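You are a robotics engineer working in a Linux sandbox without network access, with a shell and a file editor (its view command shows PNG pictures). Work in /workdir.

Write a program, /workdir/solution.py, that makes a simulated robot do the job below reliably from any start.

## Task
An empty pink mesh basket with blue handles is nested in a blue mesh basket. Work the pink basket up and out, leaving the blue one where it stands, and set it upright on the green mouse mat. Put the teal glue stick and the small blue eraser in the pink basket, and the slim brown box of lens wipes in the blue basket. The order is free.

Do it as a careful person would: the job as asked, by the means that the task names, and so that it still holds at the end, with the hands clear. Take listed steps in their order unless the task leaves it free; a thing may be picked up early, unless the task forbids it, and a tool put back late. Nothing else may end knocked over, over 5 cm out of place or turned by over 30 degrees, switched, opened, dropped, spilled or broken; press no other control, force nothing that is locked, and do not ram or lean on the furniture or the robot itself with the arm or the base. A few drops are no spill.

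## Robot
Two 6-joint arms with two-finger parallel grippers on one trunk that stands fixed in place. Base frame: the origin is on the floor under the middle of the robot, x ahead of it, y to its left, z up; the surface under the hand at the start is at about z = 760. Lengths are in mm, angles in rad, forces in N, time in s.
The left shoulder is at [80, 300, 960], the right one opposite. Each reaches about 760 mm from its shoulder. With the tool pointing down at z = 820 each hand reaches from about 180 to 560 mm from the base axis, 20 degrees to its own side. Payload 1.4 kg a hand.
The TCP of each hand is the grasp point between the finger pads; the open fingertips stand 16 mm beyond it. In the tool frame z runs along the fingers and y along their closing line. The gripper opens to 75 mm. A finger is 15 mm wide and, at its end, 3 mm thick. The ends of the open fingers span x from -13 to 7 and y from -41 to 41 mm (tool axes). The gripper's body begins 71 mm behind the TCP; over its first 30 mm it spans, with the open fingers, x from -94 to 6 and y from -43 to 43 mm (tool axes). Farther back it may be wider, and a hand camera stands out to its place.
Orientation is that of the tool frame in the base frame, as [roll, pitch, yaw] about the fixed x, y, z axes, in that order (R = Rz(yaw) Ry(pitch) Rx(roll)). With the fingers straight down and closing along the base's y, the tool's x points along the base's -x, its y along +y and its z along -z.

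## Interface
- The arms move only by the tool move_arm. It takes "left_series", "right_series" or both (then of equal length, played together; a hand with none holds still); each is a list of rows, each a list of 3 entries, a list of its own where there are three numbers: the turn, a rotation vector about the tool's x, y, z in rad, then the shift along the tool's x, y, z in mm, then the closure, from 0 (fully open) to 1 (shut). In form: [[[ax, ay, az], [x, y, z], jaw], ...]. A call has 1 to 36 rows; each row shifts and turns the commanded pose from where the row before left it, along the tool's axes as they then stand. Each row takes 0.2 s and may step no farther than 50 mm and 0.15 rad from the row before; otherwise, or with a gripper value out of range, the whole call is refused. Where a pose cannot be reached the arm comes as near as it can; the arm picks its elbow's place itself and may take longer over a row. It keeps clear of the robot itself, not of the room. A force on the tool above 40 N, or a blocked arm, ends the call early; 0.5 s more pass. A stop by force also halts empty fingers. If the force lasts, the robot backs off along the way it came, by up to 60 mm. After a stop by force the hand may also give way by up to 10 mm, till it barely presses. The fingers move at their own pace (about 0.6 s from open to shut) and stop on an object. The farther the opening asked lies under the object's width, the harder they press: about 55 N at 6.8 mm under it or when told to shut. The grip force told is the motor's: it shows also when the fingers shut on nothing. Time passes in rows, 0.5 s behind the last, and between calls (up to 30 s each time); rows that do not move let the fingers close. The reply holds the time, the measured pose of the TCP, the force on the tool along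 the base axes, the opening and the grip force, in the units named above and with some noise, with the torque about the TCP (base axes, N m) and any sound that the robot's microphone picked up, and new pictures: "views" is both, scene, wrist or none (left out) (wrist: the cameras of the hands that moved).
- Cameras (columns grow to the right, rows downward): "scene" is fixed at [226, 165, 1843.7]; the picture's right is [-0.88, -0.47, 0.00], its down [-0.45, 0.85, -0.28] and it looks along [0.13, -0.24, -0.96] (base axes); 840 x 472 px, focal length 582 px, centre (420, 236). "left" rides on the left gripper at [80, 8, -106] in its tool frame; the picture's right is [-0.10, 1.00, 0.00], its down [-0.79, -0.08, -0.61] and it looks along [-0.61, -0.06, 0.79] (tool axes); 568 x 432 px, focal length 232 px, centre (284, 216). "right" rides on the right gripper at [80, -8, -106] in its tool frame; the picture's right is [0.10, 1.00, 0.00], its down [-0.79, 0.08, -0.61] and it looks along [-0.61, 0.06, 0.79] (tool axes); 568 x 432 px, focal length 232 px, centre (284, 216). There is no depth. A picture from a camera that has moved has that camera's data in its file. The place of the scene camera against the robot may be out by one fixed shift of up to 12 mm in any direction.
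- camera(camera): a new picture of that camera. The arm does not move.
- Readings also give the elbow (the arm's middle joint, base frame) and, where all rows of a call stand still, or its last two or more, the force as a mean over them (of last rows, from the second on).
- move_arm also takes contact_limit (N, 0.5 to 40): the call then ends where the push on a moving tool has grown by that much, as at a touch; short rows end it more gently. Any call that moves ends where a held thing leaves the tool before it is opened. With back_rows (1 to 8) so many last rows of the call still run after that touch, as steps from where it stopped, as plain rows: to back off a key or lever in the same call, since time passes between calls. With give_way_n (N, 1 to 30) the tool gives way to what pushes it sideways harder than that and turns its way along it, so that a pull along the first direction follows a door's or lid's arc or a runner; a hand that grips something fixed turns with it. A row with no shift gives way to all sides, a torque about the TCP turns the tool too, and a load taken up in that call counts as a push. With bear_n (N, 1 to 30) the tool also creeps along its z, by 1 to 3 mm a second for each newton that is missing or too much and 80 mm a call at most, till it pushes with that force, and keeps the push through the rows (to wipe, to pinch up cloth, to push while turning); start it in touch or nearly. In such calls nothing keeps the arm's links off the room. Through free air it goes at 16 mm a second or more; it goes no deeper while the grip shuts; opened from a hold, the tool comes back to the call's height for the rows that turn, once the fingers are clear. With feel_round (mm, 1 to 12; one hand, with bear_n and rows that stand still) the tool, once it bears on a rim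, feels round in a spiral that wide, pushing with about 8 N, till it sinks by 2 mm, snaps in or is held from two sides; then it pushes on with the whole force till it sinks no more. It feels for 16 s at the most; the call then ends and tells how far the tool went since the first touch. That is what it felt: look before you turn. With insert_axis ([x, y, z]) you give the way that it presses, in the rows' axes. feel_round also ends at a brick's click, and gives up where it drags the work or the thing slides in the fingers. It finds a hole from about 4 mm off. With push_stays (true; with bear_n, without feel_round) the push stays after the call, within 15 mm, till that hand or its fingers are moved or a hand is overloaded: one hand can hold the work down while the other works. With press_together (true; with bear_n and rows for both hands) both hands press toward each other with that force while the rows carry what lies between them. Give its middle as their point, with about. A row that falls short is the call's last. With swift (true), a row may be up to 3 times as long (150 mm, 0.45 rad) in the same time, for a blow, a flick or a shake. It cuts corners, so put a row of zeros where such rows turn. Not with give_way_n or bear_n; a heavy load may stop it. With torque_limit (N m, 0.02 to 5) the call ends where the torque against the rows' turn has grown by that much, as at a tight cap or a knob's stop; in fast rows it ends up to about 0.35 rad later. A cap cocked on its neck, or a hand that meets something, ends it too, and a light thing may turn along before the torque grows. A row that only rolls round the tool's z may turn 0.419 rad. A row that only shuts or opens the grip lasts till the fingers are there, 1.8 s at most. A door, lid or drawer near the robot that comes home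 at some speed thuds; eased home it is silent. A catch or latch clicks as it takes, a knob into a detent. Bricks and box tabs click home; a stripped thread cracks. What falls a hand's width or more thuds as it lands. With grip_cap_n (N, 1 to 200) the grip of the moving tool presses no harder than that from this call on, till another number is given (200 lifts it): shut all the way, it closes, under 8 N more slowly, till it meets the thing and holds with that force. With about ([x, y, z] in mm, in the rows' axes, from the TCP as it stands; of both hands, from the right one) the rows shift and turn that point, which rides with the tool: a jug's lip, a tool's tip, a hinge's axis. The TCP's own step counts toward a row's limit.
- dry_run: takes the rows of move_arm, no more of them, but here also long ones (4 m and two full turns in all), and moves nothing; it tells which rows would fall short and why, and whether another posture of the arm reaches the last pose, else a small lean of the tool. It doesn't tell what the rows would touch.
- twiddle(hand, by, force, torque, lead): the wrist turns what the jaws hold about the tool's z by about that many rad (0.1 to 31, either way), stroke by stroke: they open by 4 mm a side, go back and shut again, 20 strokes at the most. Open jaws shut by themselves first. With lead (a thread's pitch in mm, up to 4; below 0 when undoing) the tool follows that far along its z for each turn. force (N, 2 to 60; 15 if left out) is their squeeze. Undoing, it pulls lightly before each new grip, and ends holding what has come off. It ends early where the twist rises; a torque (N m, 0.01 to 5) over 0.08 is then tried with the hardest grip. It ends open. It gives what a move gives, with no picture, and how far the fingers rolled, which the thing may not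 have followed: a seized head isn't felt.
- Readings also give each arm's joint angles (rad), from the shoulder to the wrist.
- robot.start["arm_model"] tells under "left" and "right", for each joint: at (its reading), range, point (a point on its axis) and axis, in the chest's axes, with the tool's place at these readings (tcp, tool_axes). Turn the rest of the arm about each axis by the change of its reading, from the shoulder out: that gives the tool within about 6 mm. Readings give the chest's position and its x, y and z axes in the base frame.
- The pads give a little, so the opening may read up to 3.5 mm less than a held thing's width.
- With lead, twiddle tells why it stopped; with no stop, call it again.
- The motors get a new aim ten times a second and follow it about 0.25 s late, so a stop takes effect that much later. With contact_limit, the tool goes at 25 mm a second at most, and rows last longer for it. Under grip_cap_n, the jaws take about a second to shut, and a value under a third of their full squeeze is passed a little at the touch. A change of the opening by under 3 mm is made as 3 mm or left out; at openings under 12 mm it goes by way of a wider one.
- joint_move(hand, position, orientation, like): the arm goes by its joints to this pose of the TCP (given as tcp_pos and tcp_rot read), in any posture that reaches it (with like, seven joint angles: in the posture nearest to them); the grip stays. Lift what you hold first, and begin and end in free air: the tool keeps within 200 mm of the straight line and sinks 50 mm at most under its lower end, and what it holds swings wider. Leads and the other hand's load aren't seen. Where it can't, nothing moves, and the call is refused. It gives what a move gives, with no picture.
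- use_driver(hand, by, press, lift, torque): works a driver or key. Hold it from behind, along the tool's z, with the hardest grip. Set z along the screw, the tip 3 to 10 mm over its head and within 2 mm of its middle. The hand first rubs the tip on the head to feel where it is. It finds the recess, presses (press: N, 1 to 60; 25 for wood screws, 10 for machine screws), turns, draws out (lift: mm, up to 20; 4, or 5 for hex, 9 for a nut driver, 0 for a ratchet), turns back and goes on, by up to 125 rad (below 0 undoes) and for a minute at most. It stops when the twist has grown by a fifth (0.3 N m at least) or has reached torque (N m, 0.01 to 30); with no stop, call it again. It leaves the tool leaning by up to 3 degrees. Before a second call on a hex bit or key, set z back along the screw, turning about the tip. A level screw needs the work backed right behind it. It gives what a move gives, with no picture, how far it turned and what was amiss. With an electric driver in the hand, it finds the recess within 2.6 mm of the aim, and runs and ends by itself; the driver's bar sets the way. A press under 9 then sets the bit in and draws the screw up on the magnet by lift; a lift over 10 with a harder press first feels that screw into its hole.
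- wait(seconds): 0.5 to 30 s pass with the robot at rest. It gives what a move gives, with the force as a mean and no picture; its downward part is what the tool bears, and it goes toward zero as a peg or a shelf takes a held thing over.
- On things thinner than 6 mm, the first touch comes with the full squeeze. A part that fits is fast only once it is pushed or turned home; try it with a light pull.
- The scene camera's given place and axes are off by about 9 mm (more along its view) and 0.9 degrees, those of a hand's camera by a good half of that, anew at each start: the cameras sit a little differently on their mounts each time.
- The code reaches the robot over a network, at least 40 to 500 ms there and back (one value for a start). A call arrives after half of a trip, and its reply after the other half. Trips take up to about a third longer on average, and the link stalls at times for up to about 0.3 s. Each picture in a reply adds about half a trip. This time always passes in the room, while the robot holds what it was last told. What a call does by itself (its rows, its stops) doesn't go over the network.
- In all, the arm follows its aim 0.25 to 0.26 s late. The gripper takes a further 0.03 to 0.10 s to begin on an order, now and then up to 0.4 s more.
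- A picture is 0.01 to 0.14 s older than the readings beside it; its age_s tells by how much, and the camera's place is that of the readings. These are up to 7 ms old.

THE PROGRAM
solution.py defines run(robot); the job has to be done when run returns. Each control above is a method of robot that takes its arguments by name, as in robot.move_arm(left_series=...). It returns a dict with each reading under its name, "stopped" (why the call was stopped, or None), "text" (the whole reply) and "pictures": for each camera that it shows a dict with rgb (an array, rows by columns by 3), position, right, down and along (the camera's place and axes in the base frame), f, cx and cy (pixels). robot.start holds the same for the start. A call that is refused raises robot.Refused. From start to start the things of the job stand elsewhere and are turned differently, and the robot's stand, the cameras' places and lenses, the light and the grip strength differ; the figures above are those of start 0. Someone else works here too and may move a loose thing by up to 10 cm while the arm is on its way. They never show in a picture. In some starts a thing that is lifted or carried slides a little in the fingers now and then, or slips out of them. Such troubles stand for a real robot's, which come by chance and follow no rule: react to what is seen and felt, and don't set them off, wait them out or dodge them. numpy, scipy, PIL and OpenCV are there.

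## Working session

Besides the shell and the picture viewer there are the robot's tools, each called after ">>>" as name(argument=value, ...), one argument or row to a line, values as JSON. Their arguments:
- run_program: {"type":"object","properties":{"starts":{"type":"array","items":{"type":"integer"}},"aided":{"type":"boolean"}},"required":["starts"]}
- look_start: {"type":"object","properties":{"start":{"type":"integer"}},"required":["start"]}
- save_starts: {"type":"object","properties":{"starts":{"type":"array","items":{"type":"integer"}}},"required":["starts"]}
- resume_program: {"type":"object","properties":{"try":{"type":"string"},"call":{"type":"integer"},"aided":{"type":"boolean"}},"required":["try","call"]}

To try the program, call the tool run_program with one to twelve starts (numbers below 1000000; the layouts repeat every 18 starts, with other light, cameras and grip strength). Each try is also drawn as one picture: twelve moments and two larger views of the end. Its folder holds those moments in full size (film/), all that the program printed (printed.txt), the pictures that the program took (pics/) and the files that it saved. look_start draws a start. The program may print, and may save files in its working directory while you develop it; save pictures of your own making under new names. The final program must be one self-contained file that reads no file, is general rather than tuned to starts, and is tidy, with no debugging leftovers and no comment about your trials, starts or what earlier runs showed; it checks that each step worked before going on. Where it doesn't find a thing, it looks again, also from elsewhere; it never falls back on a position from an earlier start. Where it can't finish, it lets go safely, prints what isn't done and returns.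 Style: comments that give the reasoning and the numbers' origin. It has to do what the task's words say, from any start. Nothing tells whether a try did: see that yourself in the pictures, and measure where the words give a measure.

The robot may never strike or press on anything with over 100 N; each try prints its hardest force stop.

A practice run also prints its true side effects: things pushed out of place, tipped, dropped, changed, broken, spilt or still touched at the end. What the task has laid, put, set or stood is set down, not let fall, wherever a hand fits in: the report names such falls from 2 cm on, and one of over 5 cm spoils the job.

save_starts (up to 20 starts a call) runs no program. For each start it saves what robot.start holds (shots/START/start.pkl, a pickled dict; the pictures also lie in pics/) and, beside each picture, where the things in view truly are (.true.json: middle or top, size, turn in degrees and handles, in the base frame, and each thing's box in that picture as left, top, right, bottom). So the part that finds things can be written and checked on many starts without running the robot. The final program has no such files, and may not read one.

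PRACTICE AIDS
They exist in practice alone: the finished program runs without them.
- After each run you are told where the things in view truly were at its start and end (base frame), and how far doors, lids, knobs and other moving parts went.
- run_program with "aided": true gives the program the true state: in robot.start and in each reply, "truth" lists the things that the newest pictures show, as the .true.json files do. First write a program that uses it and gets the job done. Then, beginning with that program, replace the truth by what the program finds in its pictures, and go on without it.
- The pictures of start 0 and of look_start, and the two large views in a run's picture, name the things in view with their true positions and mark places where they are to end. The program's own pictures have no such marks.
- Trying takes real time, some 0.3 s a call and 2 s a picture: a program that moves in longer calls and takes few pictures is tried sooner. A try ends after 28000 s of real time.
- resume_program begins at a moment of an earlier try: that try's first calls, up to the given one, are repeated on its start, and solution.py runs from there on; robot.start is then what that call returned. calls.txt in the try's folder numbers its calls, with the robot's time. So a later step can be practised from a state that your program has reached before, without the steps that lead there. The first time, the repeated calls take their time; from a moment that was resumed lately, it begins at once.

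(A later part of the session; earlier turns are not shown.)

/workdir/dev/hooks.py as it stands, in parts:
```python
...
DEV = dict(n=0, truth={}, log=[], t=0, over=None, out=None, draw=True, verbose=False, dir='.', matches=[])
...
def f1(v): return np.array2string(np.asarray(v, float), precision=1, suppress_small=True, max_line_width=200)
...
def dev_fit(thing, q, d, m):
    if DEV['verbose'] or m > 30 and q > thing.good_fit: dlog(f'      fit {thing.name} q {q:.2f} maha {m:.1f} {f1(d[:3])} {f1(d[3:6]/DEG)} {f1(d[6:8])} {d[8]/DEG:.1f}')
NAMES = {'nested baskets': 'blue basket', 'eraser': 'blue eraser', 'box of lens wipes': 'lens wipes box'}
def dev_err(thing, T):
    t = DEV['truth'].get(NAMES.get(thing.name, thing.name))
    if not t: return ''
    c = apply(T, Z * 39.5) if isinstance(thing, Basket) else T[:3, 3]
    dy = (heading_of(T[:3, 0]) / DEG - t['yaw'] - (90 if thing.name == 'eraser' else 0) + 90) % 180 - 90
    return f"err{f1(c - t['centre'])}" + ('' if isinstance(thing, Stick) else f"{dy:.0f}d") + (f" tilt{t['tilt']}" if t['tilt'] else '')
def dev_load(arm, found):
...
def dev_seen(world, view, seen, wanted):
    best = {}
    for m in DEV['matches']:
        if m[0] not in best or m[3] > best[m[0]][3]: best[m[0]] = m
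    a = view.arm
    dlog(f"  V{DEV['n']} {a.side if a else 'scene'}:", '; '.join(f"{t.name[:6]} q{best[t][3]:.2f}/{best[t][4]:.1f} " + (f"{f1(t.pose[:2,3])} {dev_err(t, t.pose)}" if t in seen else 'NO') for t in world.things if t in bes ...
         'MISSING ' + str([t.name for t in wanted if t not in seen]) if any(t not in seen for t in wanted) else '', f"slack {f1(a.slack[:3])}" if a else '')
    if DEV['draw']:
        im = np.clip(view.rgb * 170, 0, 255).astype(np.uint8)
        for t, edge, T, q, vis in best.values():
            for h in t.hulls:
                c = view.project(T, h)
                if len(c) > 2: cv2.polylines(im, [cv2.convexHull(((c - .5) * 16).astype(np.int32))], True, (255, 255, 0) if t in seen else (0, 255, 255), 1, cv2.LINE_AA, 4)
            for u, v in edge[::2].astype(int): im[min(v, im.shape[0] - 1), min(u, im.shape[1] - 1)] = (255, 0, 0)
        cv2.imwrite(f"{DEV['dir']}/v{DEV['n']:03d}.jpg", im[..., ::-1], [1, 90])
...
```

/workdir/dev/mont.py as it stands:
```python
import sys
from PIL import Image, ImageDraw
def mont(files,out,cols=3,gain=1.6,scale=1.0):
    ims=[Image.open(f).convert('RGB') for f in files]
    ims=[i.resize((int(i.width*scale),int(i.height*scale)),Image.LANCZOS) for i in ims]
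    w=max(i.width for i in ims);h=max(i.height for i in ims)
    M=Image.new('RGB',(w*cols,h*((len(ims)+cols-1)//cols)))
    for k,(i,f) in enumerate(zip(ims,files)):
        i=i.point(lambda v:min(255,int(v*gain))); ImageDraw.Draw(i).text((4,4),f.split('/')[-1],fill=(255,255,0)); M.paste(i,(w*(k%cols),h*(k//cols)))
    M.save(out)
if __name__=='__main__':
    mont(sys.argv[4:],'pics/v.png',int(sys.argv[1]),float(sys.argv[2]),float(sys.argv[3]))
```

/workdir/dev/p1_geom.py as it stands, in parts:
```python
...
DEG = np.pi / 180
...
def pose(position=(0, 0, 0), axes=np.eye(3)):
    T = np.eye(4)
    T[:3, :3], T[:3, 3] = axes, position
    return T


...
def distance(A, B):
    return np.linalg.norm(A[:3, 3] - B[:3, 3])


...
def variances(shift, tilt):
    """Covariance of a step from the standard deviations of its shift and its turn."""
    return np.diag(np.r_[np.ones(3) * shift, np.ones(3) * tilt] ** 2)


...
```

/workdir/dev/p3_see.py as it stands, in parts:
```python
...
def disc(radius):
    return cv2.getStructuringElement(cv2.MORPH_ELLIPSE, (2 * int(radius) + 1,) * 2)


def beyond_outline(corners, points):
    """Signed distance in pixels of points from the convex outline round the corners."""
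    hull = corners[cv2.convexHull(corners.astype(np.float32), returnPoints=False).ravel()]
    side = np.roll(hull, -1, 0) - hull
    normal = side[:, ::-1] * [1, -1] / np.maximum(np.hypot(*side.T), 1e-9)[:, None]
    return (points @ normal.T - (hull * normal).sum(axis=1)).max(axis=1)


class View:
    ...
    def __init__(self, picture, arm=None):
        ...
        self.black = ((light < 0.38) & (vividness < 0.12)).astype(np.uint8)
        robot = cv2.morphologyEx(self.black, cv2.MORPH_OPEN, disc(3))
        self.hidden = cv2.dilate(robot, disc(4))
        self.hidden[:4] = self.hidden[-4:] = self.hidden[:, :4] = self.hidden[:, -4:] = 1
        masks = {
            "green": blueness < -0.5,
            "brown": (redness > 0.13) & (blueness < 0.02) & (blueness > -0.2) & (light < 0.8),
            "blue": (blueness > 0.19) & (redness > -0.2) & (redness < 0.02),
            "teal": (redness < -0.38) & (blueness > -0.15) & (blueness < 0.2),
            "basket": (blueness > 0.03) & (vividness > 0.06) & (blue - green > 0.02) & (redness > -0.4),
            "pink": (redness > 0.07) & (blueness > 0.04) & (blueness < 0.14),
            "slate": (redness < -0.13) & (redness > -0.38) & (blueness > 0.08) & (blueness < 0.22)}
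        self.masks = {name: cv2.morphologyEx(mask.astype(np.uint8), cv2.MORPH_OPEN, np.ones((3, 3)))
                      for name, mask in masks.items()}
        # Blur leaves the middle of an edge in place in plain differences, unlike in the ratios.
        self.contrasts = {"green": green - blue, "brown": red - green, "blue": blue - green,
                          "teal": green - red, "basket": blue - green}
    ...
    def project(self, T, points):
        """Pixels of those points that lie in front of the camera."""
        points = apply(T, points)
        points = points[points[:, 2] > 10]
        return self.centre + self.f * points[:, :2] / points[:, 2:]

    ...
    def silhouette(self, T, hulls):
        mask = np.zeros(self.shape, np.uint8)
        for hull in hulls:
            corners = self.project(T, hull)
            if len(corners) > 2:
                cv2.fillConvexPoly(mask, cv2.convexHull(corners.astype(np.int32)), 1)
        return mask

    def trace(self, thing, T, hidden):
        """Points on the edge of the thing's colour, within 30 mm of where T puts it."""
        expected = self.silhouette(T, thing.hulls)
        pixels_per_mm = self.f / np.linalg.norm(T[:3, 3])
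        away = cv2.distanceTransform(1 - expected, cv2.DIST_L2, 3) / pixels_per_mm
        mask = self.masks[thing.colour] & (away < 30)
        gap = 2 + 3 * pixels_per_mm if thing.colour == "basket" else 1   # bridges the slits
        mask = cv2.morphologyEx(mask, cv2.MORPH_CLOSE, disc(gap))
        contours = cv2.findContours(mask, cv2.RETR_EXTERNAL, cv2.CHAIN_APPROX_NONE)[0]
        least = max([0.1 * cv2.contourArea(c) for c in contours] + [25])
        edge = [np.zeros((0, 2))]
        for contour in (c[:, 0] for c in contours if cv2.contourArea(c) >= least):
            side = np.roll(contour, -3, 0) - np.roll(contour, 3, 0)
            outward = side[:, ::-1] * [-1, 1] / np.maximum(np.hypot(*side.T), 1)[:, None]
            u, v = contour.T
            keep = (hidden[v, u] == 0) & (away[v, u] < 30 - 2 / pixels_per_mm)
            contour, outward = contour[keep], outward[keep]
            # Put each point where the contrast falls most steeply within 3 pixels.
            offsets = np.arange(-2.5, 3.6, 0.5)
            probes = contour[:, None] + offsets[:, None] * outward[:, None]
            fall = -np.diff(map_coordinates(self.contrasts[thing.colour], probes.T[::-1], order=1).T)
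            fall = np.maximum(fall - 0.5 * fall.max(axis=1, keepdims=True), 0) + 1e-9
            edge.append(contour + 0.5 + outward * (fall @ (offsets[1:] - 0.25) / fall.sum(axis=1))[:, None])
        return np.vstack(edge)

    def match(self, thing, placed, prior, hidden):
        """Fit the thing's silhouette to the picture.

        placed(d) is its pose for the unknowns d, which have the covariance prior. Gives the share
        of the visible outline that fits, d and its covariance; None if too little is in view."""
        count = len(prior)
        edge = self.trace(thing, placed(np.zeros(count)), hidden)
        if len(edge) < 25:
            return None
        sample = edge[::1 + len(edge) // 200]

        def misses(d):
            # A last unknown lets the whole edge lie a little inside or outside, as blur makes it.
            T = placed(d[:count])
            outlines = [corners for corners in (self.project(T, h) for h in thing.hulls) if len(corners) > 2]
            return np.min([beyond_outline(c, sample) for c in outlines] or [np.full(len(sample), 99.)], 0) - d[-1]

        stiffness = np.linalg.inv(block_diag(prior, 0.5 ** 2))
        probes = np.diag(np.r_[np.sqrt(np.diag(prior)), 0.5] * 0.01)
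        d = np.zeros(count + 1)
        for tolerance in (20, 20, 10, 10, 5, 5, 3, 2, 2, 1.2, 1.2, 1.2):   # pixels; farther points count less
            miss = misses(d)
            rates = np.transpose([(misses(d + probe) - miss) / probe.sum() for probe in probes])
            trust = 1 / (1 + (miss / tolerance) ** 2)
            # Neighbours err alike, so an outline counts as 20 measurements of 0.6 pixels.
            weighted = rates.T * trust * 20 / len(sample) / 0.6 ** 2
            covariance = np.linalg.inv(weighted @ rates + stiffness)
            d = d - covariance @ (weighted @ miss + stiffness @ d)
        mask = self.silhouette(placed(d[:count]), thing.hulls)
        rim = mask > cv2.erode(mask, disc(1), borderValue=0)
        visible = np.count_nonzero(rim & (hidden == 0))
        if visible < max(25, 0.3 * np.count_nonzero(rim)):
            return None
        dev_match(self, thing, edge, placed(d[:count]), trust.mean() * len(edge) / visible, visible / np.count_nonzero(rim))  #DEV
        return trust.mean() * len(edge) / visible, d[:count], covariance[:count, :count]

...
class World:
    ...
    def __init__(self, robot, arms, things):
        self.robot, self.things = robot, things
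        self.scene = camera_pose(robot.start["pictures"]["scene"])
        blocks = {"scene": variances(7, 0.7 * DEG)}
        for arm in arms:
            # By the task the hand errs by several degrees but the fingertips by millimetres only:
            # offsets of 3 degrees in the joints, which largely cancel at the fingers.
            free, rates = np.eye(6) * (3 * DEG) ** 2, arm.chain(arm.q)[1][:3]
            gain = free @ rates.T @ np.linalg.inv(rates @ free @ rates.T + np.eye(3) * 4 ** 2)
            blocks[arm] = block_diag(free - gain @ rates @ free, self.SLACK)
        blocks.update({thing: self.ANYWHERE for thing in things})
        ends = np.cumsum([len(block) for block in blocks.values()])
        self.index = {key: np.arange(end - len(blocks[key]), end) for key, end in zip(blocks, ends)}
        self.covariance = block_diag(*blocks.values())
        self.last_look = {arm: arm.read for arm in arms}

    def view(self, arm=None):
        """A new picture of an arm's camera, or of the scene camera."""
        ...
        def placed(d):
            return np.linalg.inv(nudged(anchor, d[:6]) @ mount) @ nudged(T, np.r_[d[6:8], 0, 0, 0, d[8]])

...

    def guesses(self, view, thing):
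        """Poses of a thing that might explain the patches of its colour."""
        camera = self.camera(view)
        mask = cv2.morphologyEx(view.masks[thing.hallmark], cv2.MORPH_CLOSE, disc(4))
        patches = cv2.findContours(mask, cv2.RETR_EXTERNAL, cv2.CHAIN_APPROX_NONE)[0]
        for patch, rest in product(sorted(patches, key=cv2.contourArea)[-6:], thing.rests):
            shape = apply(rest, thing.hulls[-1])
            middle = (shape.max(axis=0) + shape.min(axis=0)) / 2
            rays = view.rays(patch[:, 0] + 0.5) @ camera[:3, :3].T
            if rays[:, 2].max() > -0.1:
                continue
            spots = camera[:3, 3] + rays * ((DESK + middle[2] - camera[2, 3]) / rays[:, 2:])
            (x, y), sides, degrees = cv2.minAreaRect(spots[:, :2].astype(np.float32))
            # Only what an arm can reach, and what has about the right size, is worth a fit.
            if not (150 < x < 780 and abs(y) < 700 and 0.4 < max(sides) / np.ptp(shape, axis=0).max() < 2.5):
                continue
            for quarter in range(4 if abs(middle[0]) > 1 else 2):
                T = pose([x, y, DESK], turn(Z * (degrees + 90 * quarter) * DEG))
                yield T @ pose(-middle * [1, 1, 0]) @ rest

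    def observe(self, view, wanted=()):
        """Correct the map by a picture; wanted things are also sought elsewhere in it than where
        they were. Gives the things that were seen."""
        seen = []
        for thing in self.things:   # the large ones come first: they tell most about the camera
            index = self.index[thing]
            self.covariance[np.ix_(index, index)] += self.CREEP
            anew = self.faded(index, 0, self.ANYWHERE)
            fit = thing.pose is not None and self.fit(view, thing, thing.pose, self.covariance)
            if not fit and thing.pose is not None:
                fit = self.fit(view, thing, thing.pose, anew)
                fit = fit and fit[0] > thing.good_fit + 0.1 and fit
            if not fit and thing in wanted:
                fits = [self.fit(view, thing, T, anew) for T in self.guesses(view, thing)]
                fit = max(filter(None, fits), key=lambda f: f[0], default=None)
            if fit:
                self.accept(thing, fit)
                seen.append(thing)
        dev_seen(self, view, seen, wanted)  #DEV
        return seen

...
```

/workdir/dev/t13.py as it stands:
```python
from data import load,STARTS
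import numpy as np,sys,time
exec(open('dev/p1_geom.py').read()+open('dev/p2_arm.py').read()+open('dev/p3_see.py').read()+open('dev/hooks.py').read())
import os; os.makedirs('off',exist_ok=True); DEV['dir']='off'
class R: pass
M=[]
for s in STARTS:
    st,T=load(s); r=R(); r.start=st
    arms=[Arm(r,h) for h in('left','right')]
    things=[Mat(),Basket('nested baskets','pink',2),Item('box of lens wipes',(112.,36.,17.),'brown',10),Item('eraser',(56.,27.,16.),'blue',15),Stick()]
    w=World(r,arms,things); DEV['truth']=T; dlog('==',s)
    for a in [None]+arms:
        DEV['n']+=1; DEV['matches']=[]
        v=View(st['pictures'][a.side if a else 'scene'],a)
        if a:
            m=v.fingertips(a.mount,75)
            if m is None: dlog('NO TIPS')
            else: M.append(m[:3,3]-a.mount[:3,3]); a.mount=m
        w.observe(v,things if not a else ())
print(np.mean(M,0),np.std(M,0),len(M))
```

View /workdir/pics/v1.png

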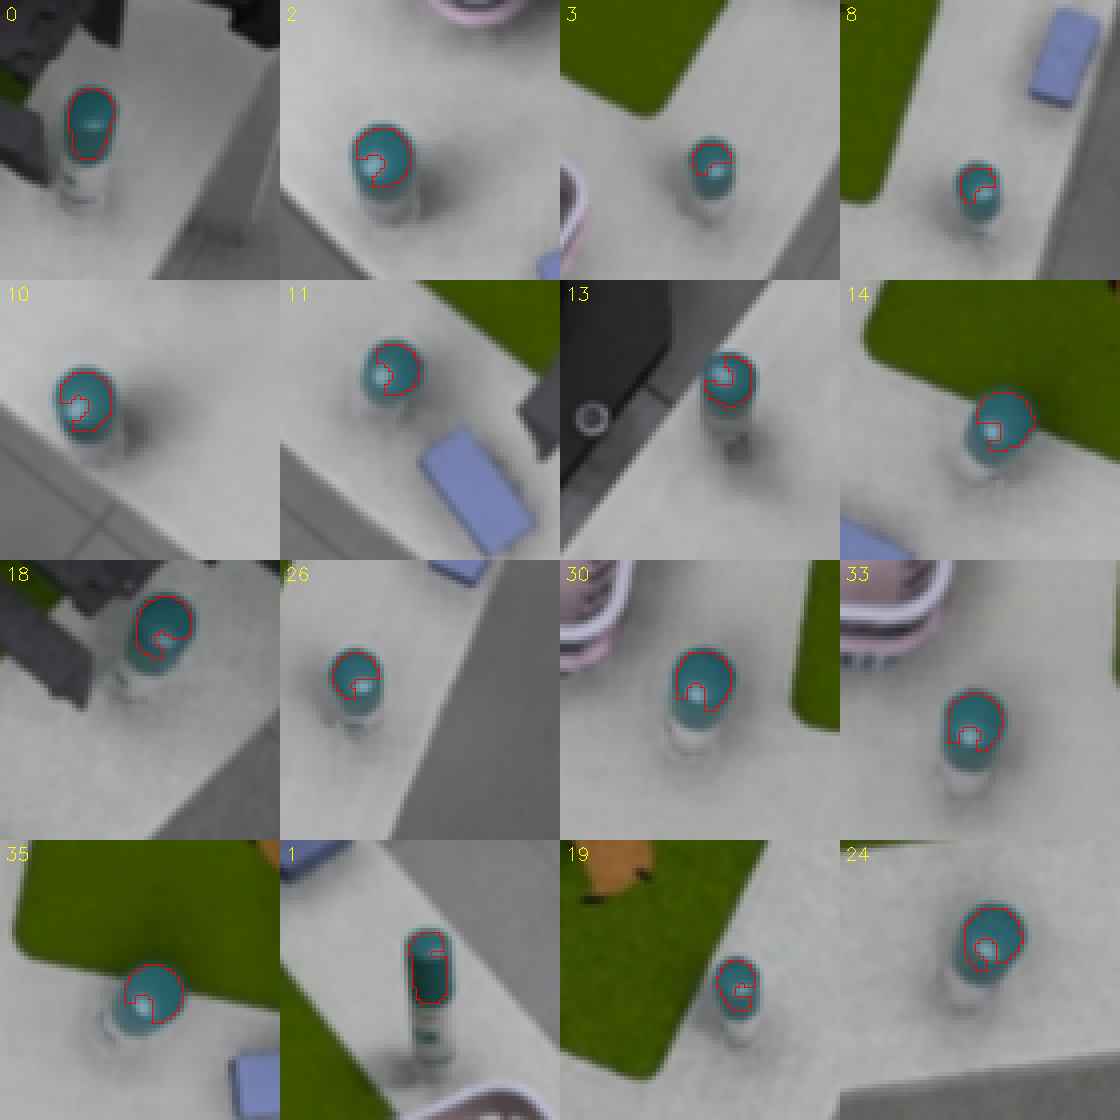

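View /workdir/pics/v.png

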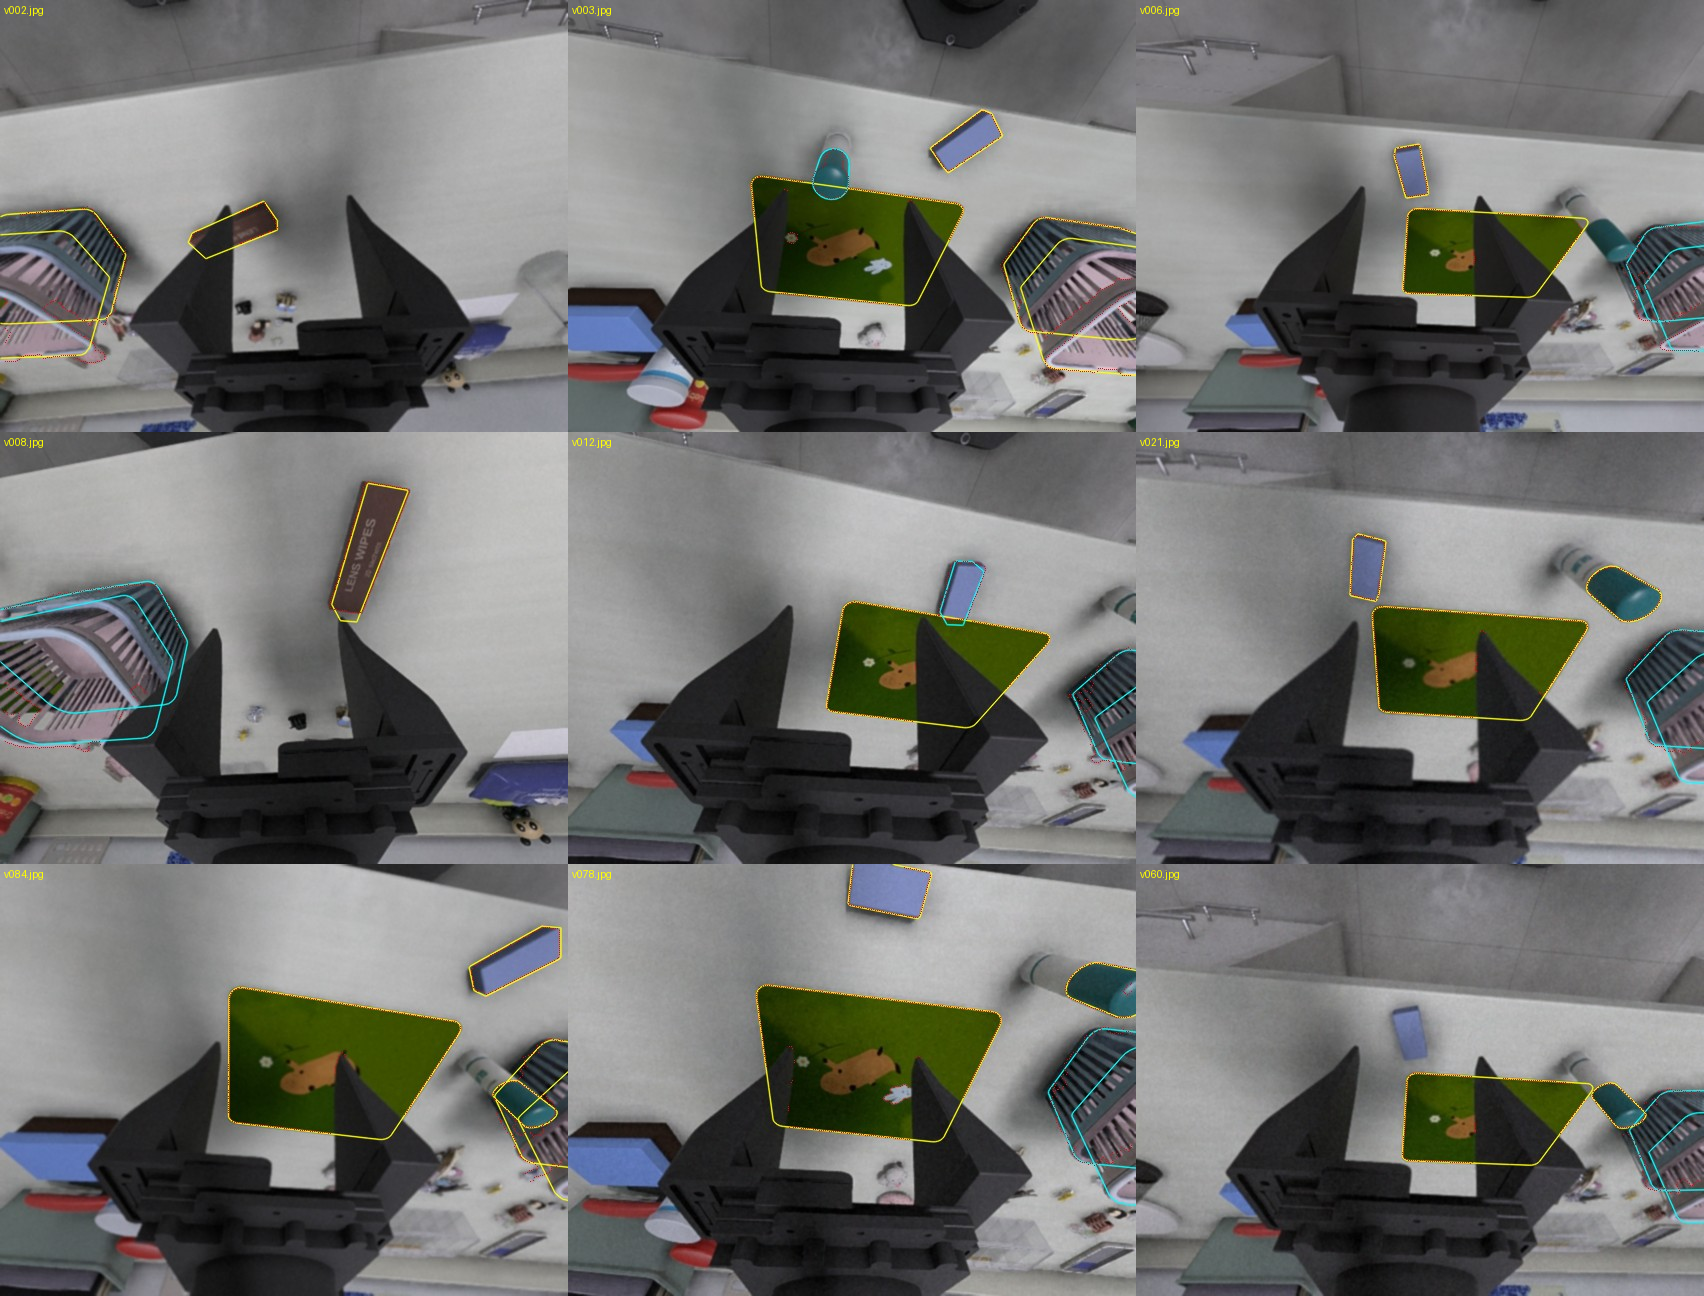

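```bash
cd /workdir && python3 - <<'EOF'
import re
p='dev/p3_see.py'; s=open(p).read()
s=s.replace('''"teal": (redness < -0.38) & (blueness > -0.15) & (blueness < 0.2),''','''"teal": (redness < -0.2) & (blueness > -0.2) & (blueness < -0.35 * redness),''')
s=s.replace('''    def trace(self, thing, T, hidden):
        """Points on the edge of the thing's colour, within 30 mm of where T puts it."""''','''    def trace(self, thing, T, hidden, gate):
        """Points on the edge of the thing's colour, within gate mm of where T puts it."""''')
s=s.replace("(away < 30)","(away < gate)").replace("(away[v, u] < 30 - 2 / pixels_per_mm)","(away[v, u] < gate - 2 / pixels_per_mm)")
s=s.replace('''gap = 2 + 3 * pixels_per_mm if thing.colour == "basket" else 1   # bridges the slits
        mask = cv2.morphologyEx(mask, cv2.MORPH_CLOSE, disc(gap))''','''mask = cv2.morphologyEx(mask, cv2.MORPH_CLOSE, disc(2 + 3 * pixels_per_mm))   # slits, glints, print''')
a=s.index("    def match("); b=s.index("        mask = self.silhouette(placed(d[:count]), thing.hulls)")
s=s[:a]+'''    def match(self, thing, placed, prior, hidden):
        """Fit the thing's silhouette to the picture.

        placed(d) is its pose for the unknowns d, which have the covariance prior. Gives the share
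        of the visible outline that fits, d and its covariance; None if too little is in view."""
        count = len(prior)

        def misses(d):
            # A last unknown lets the whole edge lie a little inside or outside, as blur makes it.
            T = placed(d[:count])
            outlines = [corners for corners in (self.project(T, h) for h in thing.hulls) if len(corners) > 2]
            return np.min([beyond_outline(c, sample) for c in outlines] or [np.full(len(sample), 99.)], 0) - d[-1]

        stiffness = np.linalg.inv(block_diag(prior, 0.5 ** 2))
        probes = np.diag(np.r_[np.sqrt(np.diag(prior)), 0.5] * 0.01)
        d = np.zeros(count + 1)
        spread = np.linalg.norm([distance(placed(step), placed(d[:count])) for step in np.linalg.cholesky(prior).T])
        # First as far round as the thing may be, then close to the first result. The tolerances are
        # in pixels; points farther off than that count less.
        for gate, tolerances in ((min(12 + 2 * spread, 60), (40, 20, 20, 10, 10, 5)), (12, (5, 3, 2, 1.5, 1.5))):
            edge = self.trace(thing, placed(d[:count]), hidden, gate)
            if len(edge) < 25:
                return None
            sample = edge[::1 + len(edge) // 200]
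            for tolerance in tolerances:
                miss = misses(d)
                rates = np.transpose([(misses(d + probe) - miss) / probe.sum() for probe in probes])
                trust = 1 / (1 + (miss / tolerance) ** 2)
                # Neighbours err alike, so an outline counts as 20 measurements of 0.6 pixels.
                weighted = rates.T * trust * 20 / len(sample) / 0.6 ** 2
                covariance = np.linalg.inv(weighted @ rates + stiffness)
                d = d - covariance @ (weighted @ miss + stiffness @ d)
'''+s[b:]
s=s.replace('variances(7, 0.7 * DEG)}','variances(9, 0.9 * DEG)}   # from the task')
s=s.replace('''        for patch, rest in product(sorted(patches, key=cv2.contourArea)[-6:], thing.rests):
''','''        for patch in sorted(patches, key=cv2.contourArea)[-6:]:
''').replace("def guesses(self, view, thing):","def guesses(self, view, thing, rest):")
a=s.index("            fit = thing.pose is not None and self.fit(view, thing, thing.pose, self.covariance)"); b=s.index("            if fit:\n                self.accept")
s=s[:a]+'''            fit = thing.pose is not None and self.fit(view, thing, thing.pose, self.covariance)
            if thing in wanted and (not fit or fit[0] < 0.8):
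                # A new place has to fit clearly better than the old one, a rarer rest than the usual one.
                for rest, bonus in zip(thing.rests, (0.08, 0.16)):
                    fits = [self.fit(view, thing, T, anew) for T in self.guesses(view, thing, rest)]
                    best = max(filter(None, fits), key=lambda f: f[0], default=None)
                    if best and (not fit or best[0] > fit[0] + bonus):
                        fit = best
'''+s[b:]
open(p,'w').write(s)
s=open('dev/t13.py').read()
s=s.replace("for h in('left','right')","for h in('right','left')").replace("things if not a else ()","things")
open('dev/t13.py','w').write(s)
s=open('dev/hooks.py').read()
s=s.replace('''f"err{f1(c - t['centre'])}"''','''f"e{np.round(c - t['centre']).astype(int)}".replace('  ', ' ').replace('  ', ' ')''').replace('''(f"{f1(t.pose[:2,3])} {dev_err(t, t.pose)}"''','''(f"{dev_err(t, t.pose) or np.round(t.pose[:3,3]).astype(int)}"''').replace("t.name[:6]","t.name[:4]").replace(''', f"slack {f1(a.slack[:3])}" if a else '')''',')')
s=s.replace("if DEV['verbose'] or m > 30 and q > thing.good_fit:","if DEV['verbose']:").replace("'MISSING ' + str([t.name for t in wanted if t not in seen]) if any(t not in seen for t in wanted) else ''","'-' + ','.join(t.name[:4] for t in wanted if t not in seen) if any(t not in seen for t in wanted) else ''")
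open('dev/hooks.py','w').write(s)
EOF
time python3 dev/t13.py; cat off/dev.txt | head -76
```

```text
[-0.23 -0.06  4.42] [4.09 2.88 4.09] 71
== 0
  V1 scene: gree q1.07/0.7 e[28 -1 -1]-0d; nest q0.97/1.0 e[26 0 0]-0d; box  q0.91/0.7 e[31 1 0]-0d; eras q0.84/1.0 e[27 0 0]-1d; glue q0.91/1.0 e[25 0 0] 
  V2 right: gree q0.98/0.7 e[ 4 2 -1]-1d; nest q0.50/0.7 e[7 4 0]-1d; box  q0.69/0.9 e[ 169 -844 0]-15d; eras q0.91/1.0 e[4 4 0]-1d; glue q0.88/1.0 e[2 1 0] 
  V3 left: nest q0.61/0.7 e[1 0 0]0d; box  q0.80/0.6 e[-13 3 0]3d; eras q0.29/1.0 NO -gree,eras,glue
== 1
  V4 scene: gree q0.84/1.0 e[ 7 -5 -1]0d; nest q0.81/0.9 e[ 5 -4 0]0d; box  q0.55/1.0 NO; eras q0.72/1.0 e[ 4 -11 0]2d; glue q0.93/1.0 e[ 6 -5 0] -box 
  V5 right: gree q0.99/0.6 e[ 4 -11 -1]-0d; nest q0.48/0.5 e[ 3 -2 0]0d; box  q0.32/0.8 NO; eras q0.90/1.0 e[ 3 -8 0]-1d; glue q0.98/1.0 e[ 5 -7 0] -box 
  V6 left: nest q0.78/0.6 e[ 3 -1 0]-0d; box  q0.91/0.6 e[0 0 0]0d -gree,eras,glue
== 2
  V7 scene: gree q0.87/0.9 e[-2 15 -1]-0d; nest q1.00/1.0 e[-2 17 0]0d; box  q0.95/0.7 e[-4 23 0]-0d; eras q0.90/1.0 e[-2 16 0]-0d; glue q0.70/1.0 e[-2 18 0] 
  V8 right: gree q0.99/0.9 e[ 1 6 -1]1d; nest q0.60/0.4 e[ 1 11 0]1d; box  q0.70/0.8 e[ 250 -915 0]-65d; eras q0.87/0.6 e[-1 7 0]2d -glue
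  V9 left: nest q0.54/0.6 NO; box  q0.89/1.0 e[-14 -2 0]2d -gree,nest,eras,glue
== 3
  V10 scene: gree q1.05/0.9 e[-4 5 -1]0d; nest q0.97/1.0 e[-4 4 0]-0d; box  q0.89/1.0 e[-5 8 0]0d; eras q0.87/1.0 e[ 281 -318 0]-89d; glue q0.83/1.0 e[-5 3 0] 
  V11 right: gree q0.97/0.8 e[ 1 -2 -1]-0d; nest q0.51/0.5 e[-1 0 0]0d; box  q0.64/0.3 e[ 226 -972 0]85d; eras q0.83/1.0 e[2 2 0]-1d -glue
  V12 left: nest q0.48/0.6 e[ 23 -15 0]9d; box  q0.89/0.9 e[-8 -1 0]4d -gree,eras,glue
== 4
  V13 scene: gree q0.91/0.8 e[32 9 -1]0d; nest q0.97/1.0 e[30 10 0]0d; box  q0.91/1.0 e[31 13 0]0d; eras q0.82/1.0 e[32 6 0]-0d; glue q0.89/1.0 e[30 8 0] 
  V14 right: gree q0.94/0.6 e[17 6 -1]0d; nest q0.64/0.7 e[16 7 0]1d; box  q0.49/0.7 NO; eras q0.90/1.0 e[17 3 0]1d; glue q0.95/1.0 e[16 4 0] -box 
  V15 left: nest q0.64/0.7 e[10 6 0]1d; box  q0.67/0.6 e[5 5 0]0d -gree,eras,glue
== 5
  V16 scene: gree q0.98/0.8 e[ 28 -27 -1]0d; nest q0.87/1.0 e[ 26 -23 0]-0d; box  q0.31/1.0 NO; eras q0.89/1.0 e[ 28 -26 0]0d; glue q0.91/1.0 e[ 26 -25 0] -box 
  V17 right: gree q0.99/0.8 e[ 2 -6 -1]-0d; nest q0.65/0.3 e[ 4 -2 0]-1d; box  q0.72/0.7 e[ 163 -871 0]49d; eras q0.91/1.0 e[ 2 -4 0]-1d; glue q0.97/0.6 e[ 3 -4 0] 
  V18 left: nest q0.61/0.5 e[-14 0 0]2d; box  q0.83/1.0 e[-16 1 0]3d; eras q0.49/0.6 NO -gree,eras,glue
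== 6
  V19 scene: gree q0.91/0.9 e[-3 -3 -1]0d; nest q0.93/1.0 e[-2 -1 0]-0d; box  q0.90/1.0 e[-2 -1 0]0d; eras q0.82/1.0 e[-2 -6 0]1d; glue q0.88/1.0 e[-2 -3 0] 
  V20 right: gree q0.99/0.9 e[ 3 -3 -1]0d; nest q0.50/0.6 e[2 1 0]-0d; box  q0.63/0.6 e[ 328 -740 0]6d; eras q0.91/1.0 e[ 2 -4 0]1d; glue q0.91/1.0 e[ 2 -1 0] 
  V21 left: nest q0.53/0.6 e[-1 0 0]0d; box  q0.86/1.0 e[-1 -7 0]1d -gree,eras,glue
== 7
  V22 scene: gree q0.90/0.7 e[ 6 -45 -1]-0d; nest q0.90/1.0 [444 -38 760]; box  q0.83/1.0 e[ 4 -39 0]-0d; eras q0.88/1.0 e[ 5 -49 0]-0d; glue q0.86/1.0 e[ 4 -42 0] 
  V23 right: gree q0.99/0.8 e[ -7 -12 -1]0d; nest q0.51/0.5 [429  -8 760]; box  q0.71/0.9 e[ 157 -831 0]86d; eras q0.97/0.6 e[ -9 -12 0]0d; glue q0.97/0.7 e[ -9 -10 0] 
  V24 left: nest q0.54/0.5 [423  -6 760]; box  q0.85/0.6 e[-21 1 0]5d; eras q0.85/0.4 e[407 887 0]84d -gree,glue
== 8
  V25 scene: gree q0.97/1.0 e[15 18 -1]-0d; nest q0.96/1.0 e[14 16 0]-0d; box  q0.92/1.0 e[16 20 0]-0d; eras q0.81/1.0 e[14 16 0]0d; glue q0.84/1.0 e[13 16 0] 
  V26 right: gree q0.99/0.9 e[ 8 6 -1]-0d; nest q0.70/0.4 e[10 9 0]-1d; box  q0.69/0.5 e[ 276 -964 0]34d; eras q0.89/0.9 e[6 7 0]0d -glue
  V27 left: nest q0.61/0.6 e[31 6 0]-80d; box  q0.80/1.0 e[-23 -1 0]5d -gree,eras,glue
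== 9
  V28 scene: gree q0.99/0.8 e[-7 12 -1]-0d; nest q0.92/1.0 e[-5 13 0]-1d; box  q0.90/1.0 e[-2 16 0]-0d; eras q0.86/1.0 e[-6 12 0]-1d; glue q0.91/1.0 e[-6 12 0] 
  V29 right: gree q0.98/0.9 e[-1 7 -1]-0d; nest q0.53/0.4 e[-1 10 0]-0d; box  q0.63/0.9 e[ 190 -806 0]49d; eras q0.93/0.8 e[-1 9 0]-0d; glue q0.98/0.9 e[0 9 0] 
  V30 left: nest q0.76/0.7 e[-4 8 0]1d; box  q0.87/0.9 e[-6 5 0]3d; glue q0.37/0.7 NO -gree,eras,glue
== 10
  V31 scene: gree q0.94/0.8 e[21 14 -1]-0d; nest q0.97/1.0 e[22 15 0]-0d; box  q0.92/0.9 e[24 17 0]-0d; eras q0.87/1.0 e[21 15 0]-0d; glue q0.74/1.0 e[22 17 0] 
  V32 right: gree q0.98/0.8 e[12 5 -1]-1d; nest q0.59/0.5 e[16 10 0]-1d; box  q0.65/0.4 e[ 297 -878 10]66d; eras q0.89/1.0 e[ 9 10 0]-1d -glue
  V33 left: gree q0.64/0.5 NO; nest q0.34/0.7 NO; box  q0.92/1.0 e[ 4 -1 0]1d -gree,nest,eras,glue
== 11
  V34 scene: gree q0.72/0.8 e[17 46 -1]2d; nest q0.97/1.0 e[ 6 44 0]2d; box  q1.02/0.6 e[ 3 47 0]2d; eras q0.86/1.0 e[18 41 0]2d; glue q0.80/1.0 e[15 40 0] 
  V35 right: gree q0.94/0.9 e[ 8 -4 -1]-2d; nest q0.44/0.6 NO; box  q0.71/0.6 e[ 178 -835 0]32d; eras q0.90/1.0 e[6 4 0]-2d; glue q0.98/1.0 e[8 6 0] -nest
  V36 left: nest q0.51/0.5 NO; box  q0.89/0.6 e[5 4 0]2d -gree,nest,eras,glue
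== 12
  V37 scene: gree q0.89/0.9 e[20 0 -1]0d; nest q0.93/1.0 e[18 1 0]0d; box  q0.88/1.0 e[19 1 0]1d; eras q0.85/1.0 e[20 -2 0]1d; glue q0.87/1.0 e[19 0 0] 
  V38 right: gree q0.99/0.9 e[ 9 -3 -1]-1d; nest q0.33/0.5 NO; box  q0.77/0.6 e[ 281 -865 0]-39d; eras q0.87/1.0 e[ 8 -1 0]0d; glue q0.98/0.8 e[10 0 0] -nest
  V39 left: nest q0.45/0.6 NO; box  q0.96/0.9 e[12 -9 0]2d -gree,nest,eras,glue
== 13
  V40 scene: gree q0.94/0.8 e[12 23 -1]-0d; nest q0.97/1.0 e[10 25 0]0d; box  q0.88/1.0 e[12 31 0]-0d; eras q0.88/1.0 e[10 23 0]0d; glue q0.68/1.0 e[ 8 26 0] 
  V41 right: gree q1.01/0.8 e[ 5 15 -1]-0d; nest q0.45/0.6 NO; box  q0.75/0.9 e[ 166 -861 0]11d; eras q0.82/1.0 e[ 4 15 0]0d -nest,glue
  V42 left: nest q0.62/0.6 e[ 5 15 0]0d; box  q0.96/0.9 e[1 9 0]1d -gree,eras,glue
== 14
  V43 scene: gree q0.85/0.8 e[-8 3 -1]-1d; nest q0.90/1.0 e[-5 6 0]-0d; box  q0.91/0.9 e[-2 9 0]-0d; eras q0.87/1.0 e[-7 5 0]-1d; glue q0.86/1.0 e[-7 5 0] 
  V44 right: gree q0.99/0.8 e[-1 0 -1]-0d; nest q0.60/0.5 e[-1 4 0]0d; box  q0.60/0.7 e[ 238 -959 0]28d; eras q0.89/0.6 e[-2 3 0]-0d; glue q0.93/1.0 e[-1 3 0] 
  V45 left: nest q0.58/0.7 e[-3 3 0]1d; box  q0.87/1.0 e[-9 -1 0]3d; eras q0.51/0.6 NO -gree,eras,glue
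== 15
  V46 scene: gree q1.02/0.7 e[27 8 -1]-1d; nest q0.93/1.0 e[29 10 0]-1d; box  q0.88/1.0 e[32 14 0]-0d; eras q0.87/1.0 e[27 9 0]-1d; glue q0.88/1.0 e[27 10 0] 
  V47 right: gree q0.89/0.6 e[ 59 -27 -1]89d; nest q0.30/0.7 NO; box  q0.79/0.8 e[ 353 -889 10]74d; eras q0.93/0.8 e[24 6 0]0d; glue q0.81/0.9 NO -nest,glue
  V48 left: nest q0.40/0.7 NO; box  q0.78/0.9 e[10 -9 0]3d -gree,nest,eras,glue
== 16
  V49 scene: gree q1.00/0.9 e[ 1 -5 -1]0d; nest q0.97/1.0 e[ 0 -6 0]0d; box  q0.85/0.6 e[ 4 -22 0]1d; eras q0.84/1.0 e[ 2 -7 0]-0d; glue q0.87/1.0 e[ 1 -6 0] 
  V50 right: gree q0.99/0.8 e[-1 -5 -1]0d; nest q0.68/0.5 e[-1 -4 0]-0d; box  q0.39/0.7 NO; eras q0.87/1.0 e[ 0 -6 0]0d -box ,glue
  V51 left: nest q0.42/0.6 NO; box  q0.84/0.9 e[ 2 -17 0]0d; eras q0.30/0.7 NO -gree,nest,eras,glue
== 17
  V52 scene: gree q0.80/0.8 e[-2 -8 -1]-1d; nest q0.95/1.0 e[ 5 -4 0]-1d; box  q0.92/1.0 e[11 2 0]-2d; eras q0.89/1.0 e[-1 -7 0]-1d; glue q0.87/1.0 e[-1 -6 0] 
  V53 right: gree q1.00/0.6 e[-1 -1 -1]-1d; nest q0.43/0.6 NO; box  q0.88/0.7 e[ 229 -884 0]70d; eras q0.82/1.0 e[-1 1 0]-1d; glue q0.91/1.0 e[-1 1 0] -nest
  V54 left: nest q0.60/0.6 e[2 0 0]-0d; box  q0.76/1.0 e[-4 -1 0]3d -gree,eras,glue
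== 18
  V55 scene: gree q0.98/0.6 e[11 -9 -1]1d; nest q1.00/1.0 e[ 6 -7 0]1d; box  q0.95/0.8 e[ 6 -7 0]1d; eras q0.85/1.0 e[ 8 -11 0]0d; glue q0.88/1.0 e[ 9 -11 0] 
  V56 right: gree q0.94/0.6 e[ 1 -8 -1]-0d; nest q0.53/0.6 e[-1 -4 0]0d; box  q0.55/1.0 NO; eras q0.88/1.0 e[ 0 -7 0]-0d; glue q0.90/1.0 e[ 0 -7 0] -box 
  V57 left: nest q0.64/0.6 e[-13 -3 0]2d; box  q0.82/0.6 e[-22 -4 0]2d; eras q0.79/0.8 e[379 784 0]32d -gree,glue
real	1m0.380s
user	0m53.497s
sys	0m2.702s
```

```bash
cd /workdir && python3 dev/mont.py 2 1 1 off/v010.jpg off/v016.jpg off/v053.jpg off/v047.jpg off/v024.jpg off/v004.jpg
```

```text
(no output)
```

View /workdir/pics/v.png

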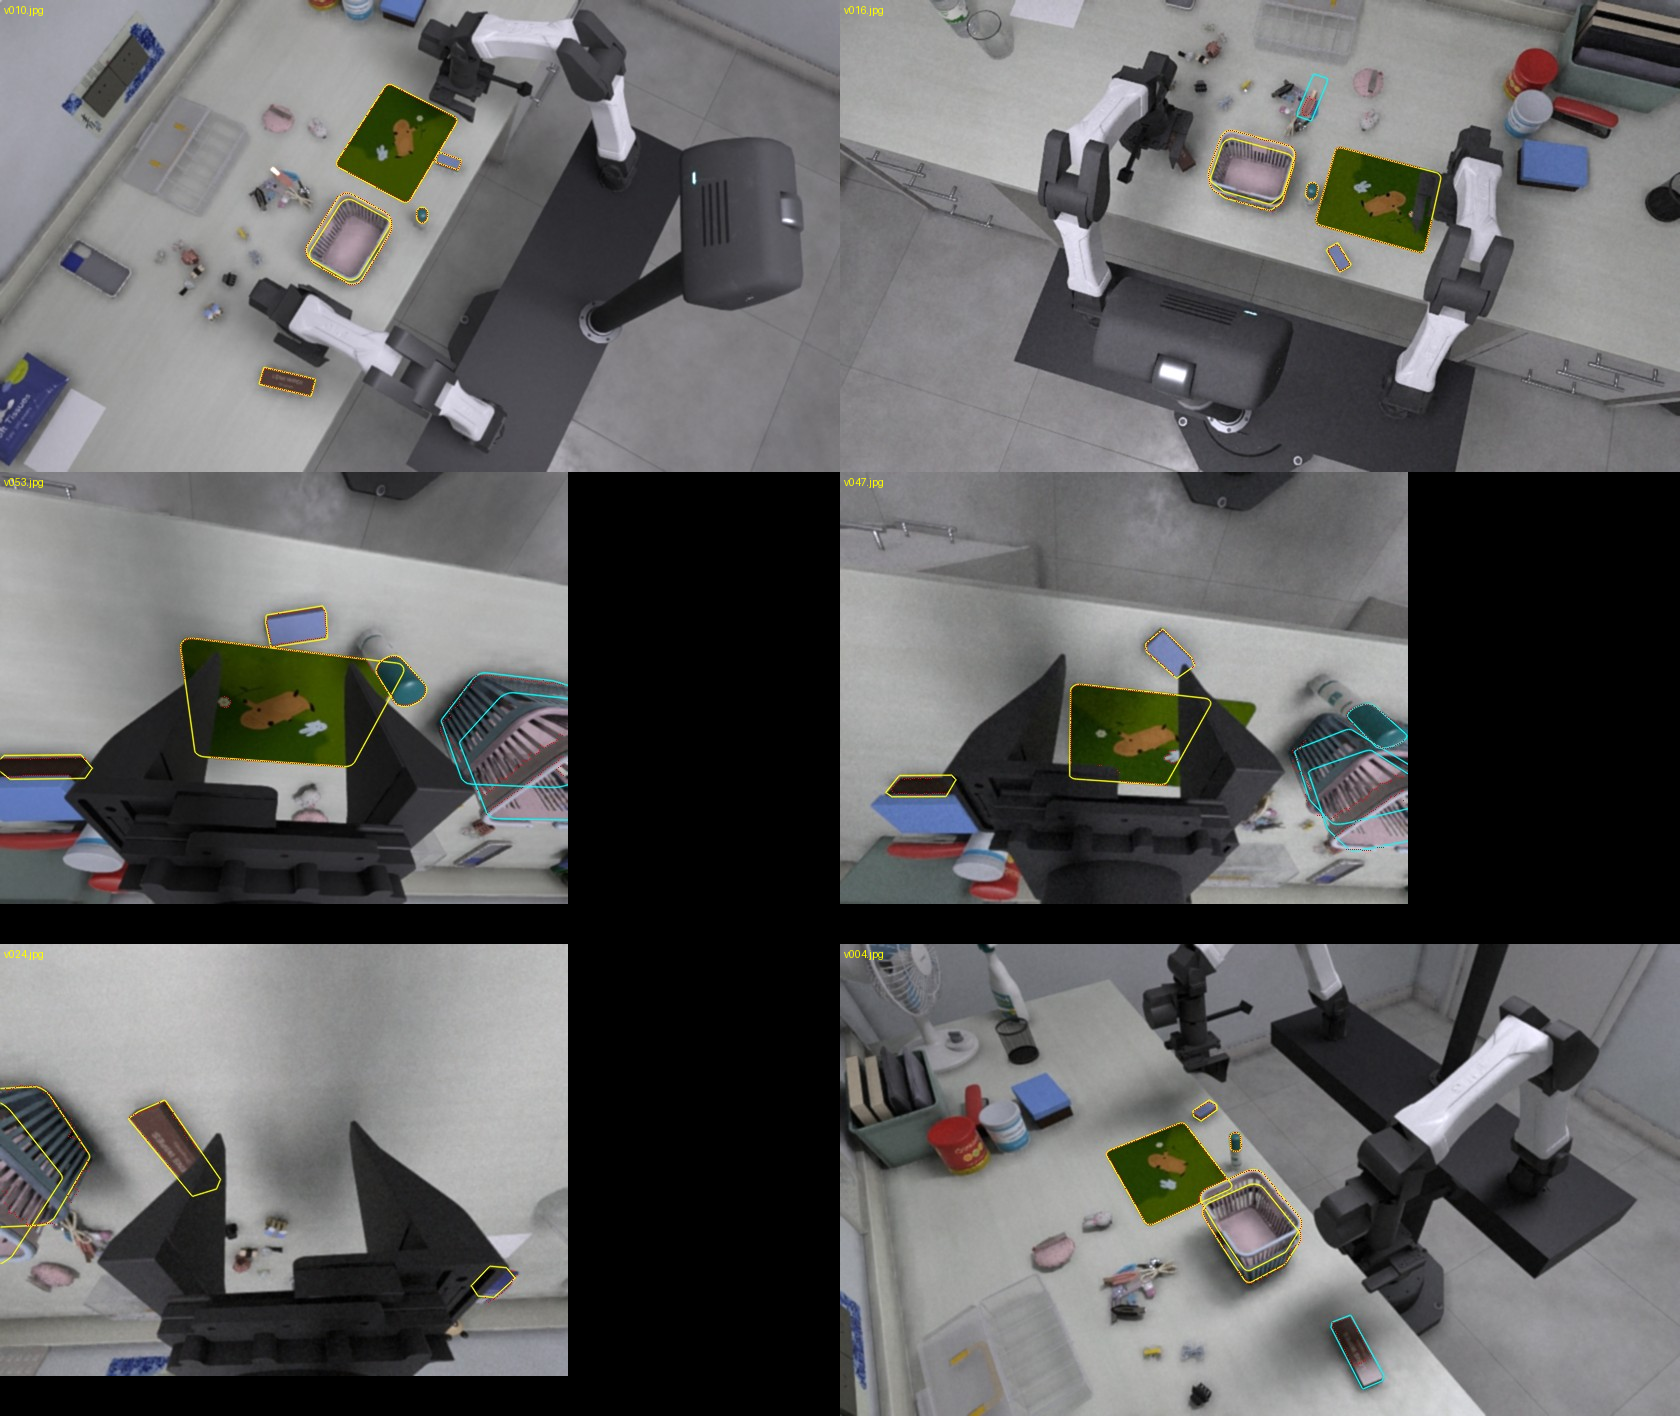

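```bash
cd /workdir && sed -i 's/^for s in STARTS:/DEV["verbose"]=len(sys.argv)>1\nfor s in (list(map(int,sys.argv[1:])) or STARTS):/' dev/t13.py && python3 dev/t13.py 3 15 >/dev/null; grep -E "==|V[0-9]|eraser|green" off/dev.txt | cut -c1-150
```

```text
== 3
      fit green mouse mat q 0.33 maha 120.2 [-11.9   5.4  42.4] [-1.7 -7.1 -0.8] [198.9 -79.3] -1.4
      fit green mouse mat q 1.05 maha 0.7 [-0.6  0.9  3.8] [-0.4 -0.4  0. ] [ 11.9 -12.1] -0.0
      fit eraser q 0.49 maha 0.3 [-0.6 -0.3  0. ] [-0.   0.1 -0.2] [9.3 8.9] 12.0
      fit eraser q 0.80 maha 0.3 [-0.5  0.3 -0. ] [-0.   0.2 -0.2] [-4.9 -2.5] 1.7
      fit eraser q 0.73 maha 1.7 [ 5.2  2.1 -0.6] [0.3 0.  0.3] [ 8.2 11.3] -1.3
      fit eraser q 0.30 maha 0.7 [-0.8 -1.4  0.3] [-0.1  0.1 -0.1] [ -1.9 -23.1] -3.2
      fit eraser q 0.42 maha 0.6 [-1.7  1.4  0.3] [ 0.   0.1 -0.3] [ 3.2 14.2] 10.3
      fit eraser q 0.59 maha 0.1 [-0.1  0.1 -0.1] [ 0.  0. -0.] [ 5.  -6.7] -2.5
      fit eraser q 0.87 maha 0.0 [-0.  -0.1 -0.2] [ 0.  0. -0.] [ 1.5 -0.4] -0.7
  V1 scene: gree q1.05/0.9 e[-4 5 -1]0d; nest q0.97/1.0 e[-4 4 0]-0d; box  q0.89/1.0 e[-5 8 0]0d; eras q0.87/1.0 e[ 281 -318 0]-89d; glue q0.83/1.0 e[
      fit green mouse mat q 0.97 maha 3.0 [-0.4  1.5  4.3] [-0.6 -1.1  3.9] [ 4.4 -3.2] -0.0
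      fit eraser q 0.83 maha 0.2 [1.  1.2 0.5] [-0.1  0.   0. ] [1.  0.4] -0.6
      fit eraser q 0.21 maha 2.2 [-0.1  1.9 -0.3] [ 0. -0. -0.] [-0.2 -7.3] 40.3
      fit eraser q 0.61 maha 0.1 [ 0.5 -0.  -0.4] [0.1 0.  0. ] [ 2.  -0.5] -1.5
      fit eraser q 0.43 maha 9.5 [ 0.3 -0.2 -1.3] [ 0.2 -0.1  0. ] [ 2.4 -0.6] 90.4
  V2 right: gree q0.97/0.8 e[ 1 -2 -1]-0d; nest q0.51/0.5 e[-1 0 0]0d; box  q0.64/0.3 e[ 226 -972 0]85d; eras q0.83/1.0 e[2 2 0]-1d -glue
  V3 left: nest q0.48/0.6 e[ 23 -15 0]9d; box  q0.89/0.9 e[-8 -1 0]4d -gree,eras,glue
== 15
      fit green mouse mat q 0.79 maha 94.2 [-9.5 -0.8 27.3] [ 0.1 -7.1 -0.4] [186.7  16.7] -0.7
      fit green mouse mat q 1.02 maha 0.0 [0.  0.4 1.1] [-0.  0.  0.] [ 0.7 -0.3] 0.1
      fit eraser q 0.85 maha 0.1 [-0.3 -0.5 -0.6] [ 0.1 -0.  -0. ] [0.3 0.3] -0.3
      fit eraser q 0.29 maha 0.5 [-0.9 -1.3 -1.7] [-0.1 -0.1  0. ] [-13.4   6.5] -0.6
      fit eraser q 0.87 maha 2.1 [0.4 6.3 0.6] [0.1 0.  0.1] [1.3 8. ] 0.4
  V4 scene: gree q1.02/0.7 e[27 8 -1]-1d; nest q0.93/1.0 e[29 10 0]-1d; box  q0.88/1.0 e[32 14 0]-0d; eras q0.87/1.0 e[27 9 0]-1d; glue q0.88/1.0 e[27
      fit green mouse mat q 0.79 maha 13.4 [ 5.3  4.7 -1.8] [0.  1.7 0. ] [-17.4  -6.5] -1.2
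      fit green mouse mat q 0.79 maha 2.0 [-1.6 -0.4 -2.3] [-0.1  2.  -0.7] [-17.5  21.9] -0.7
      fit green mouse mat q 0.89 maha 5.8 [1.3 0.3 8.8] [ 1.3 -2.2 -0.5] [33.6 -6.6] -1.8
      fit eraser q 0.93 maha 1.9 [2.  2.  0.6] [ 0.1  0.  -0.3] [-2.8 -2.4] 1.0
  V5 right: gree q0.89/0.6 e[ 59 -27 -1]89d; nest q0.30/0.7 NO; box  q0.79/0.8 e[ 353 -889 10]74d; eras q0.93/0.8 e[24 6 0]0d; glue q0.81/0.9 NO -nest
  V6 left: nest q0.40/0.7 NO; box  q0.78/0.9 e[10 -9 0]3d -gree,nest,eras,glue
```

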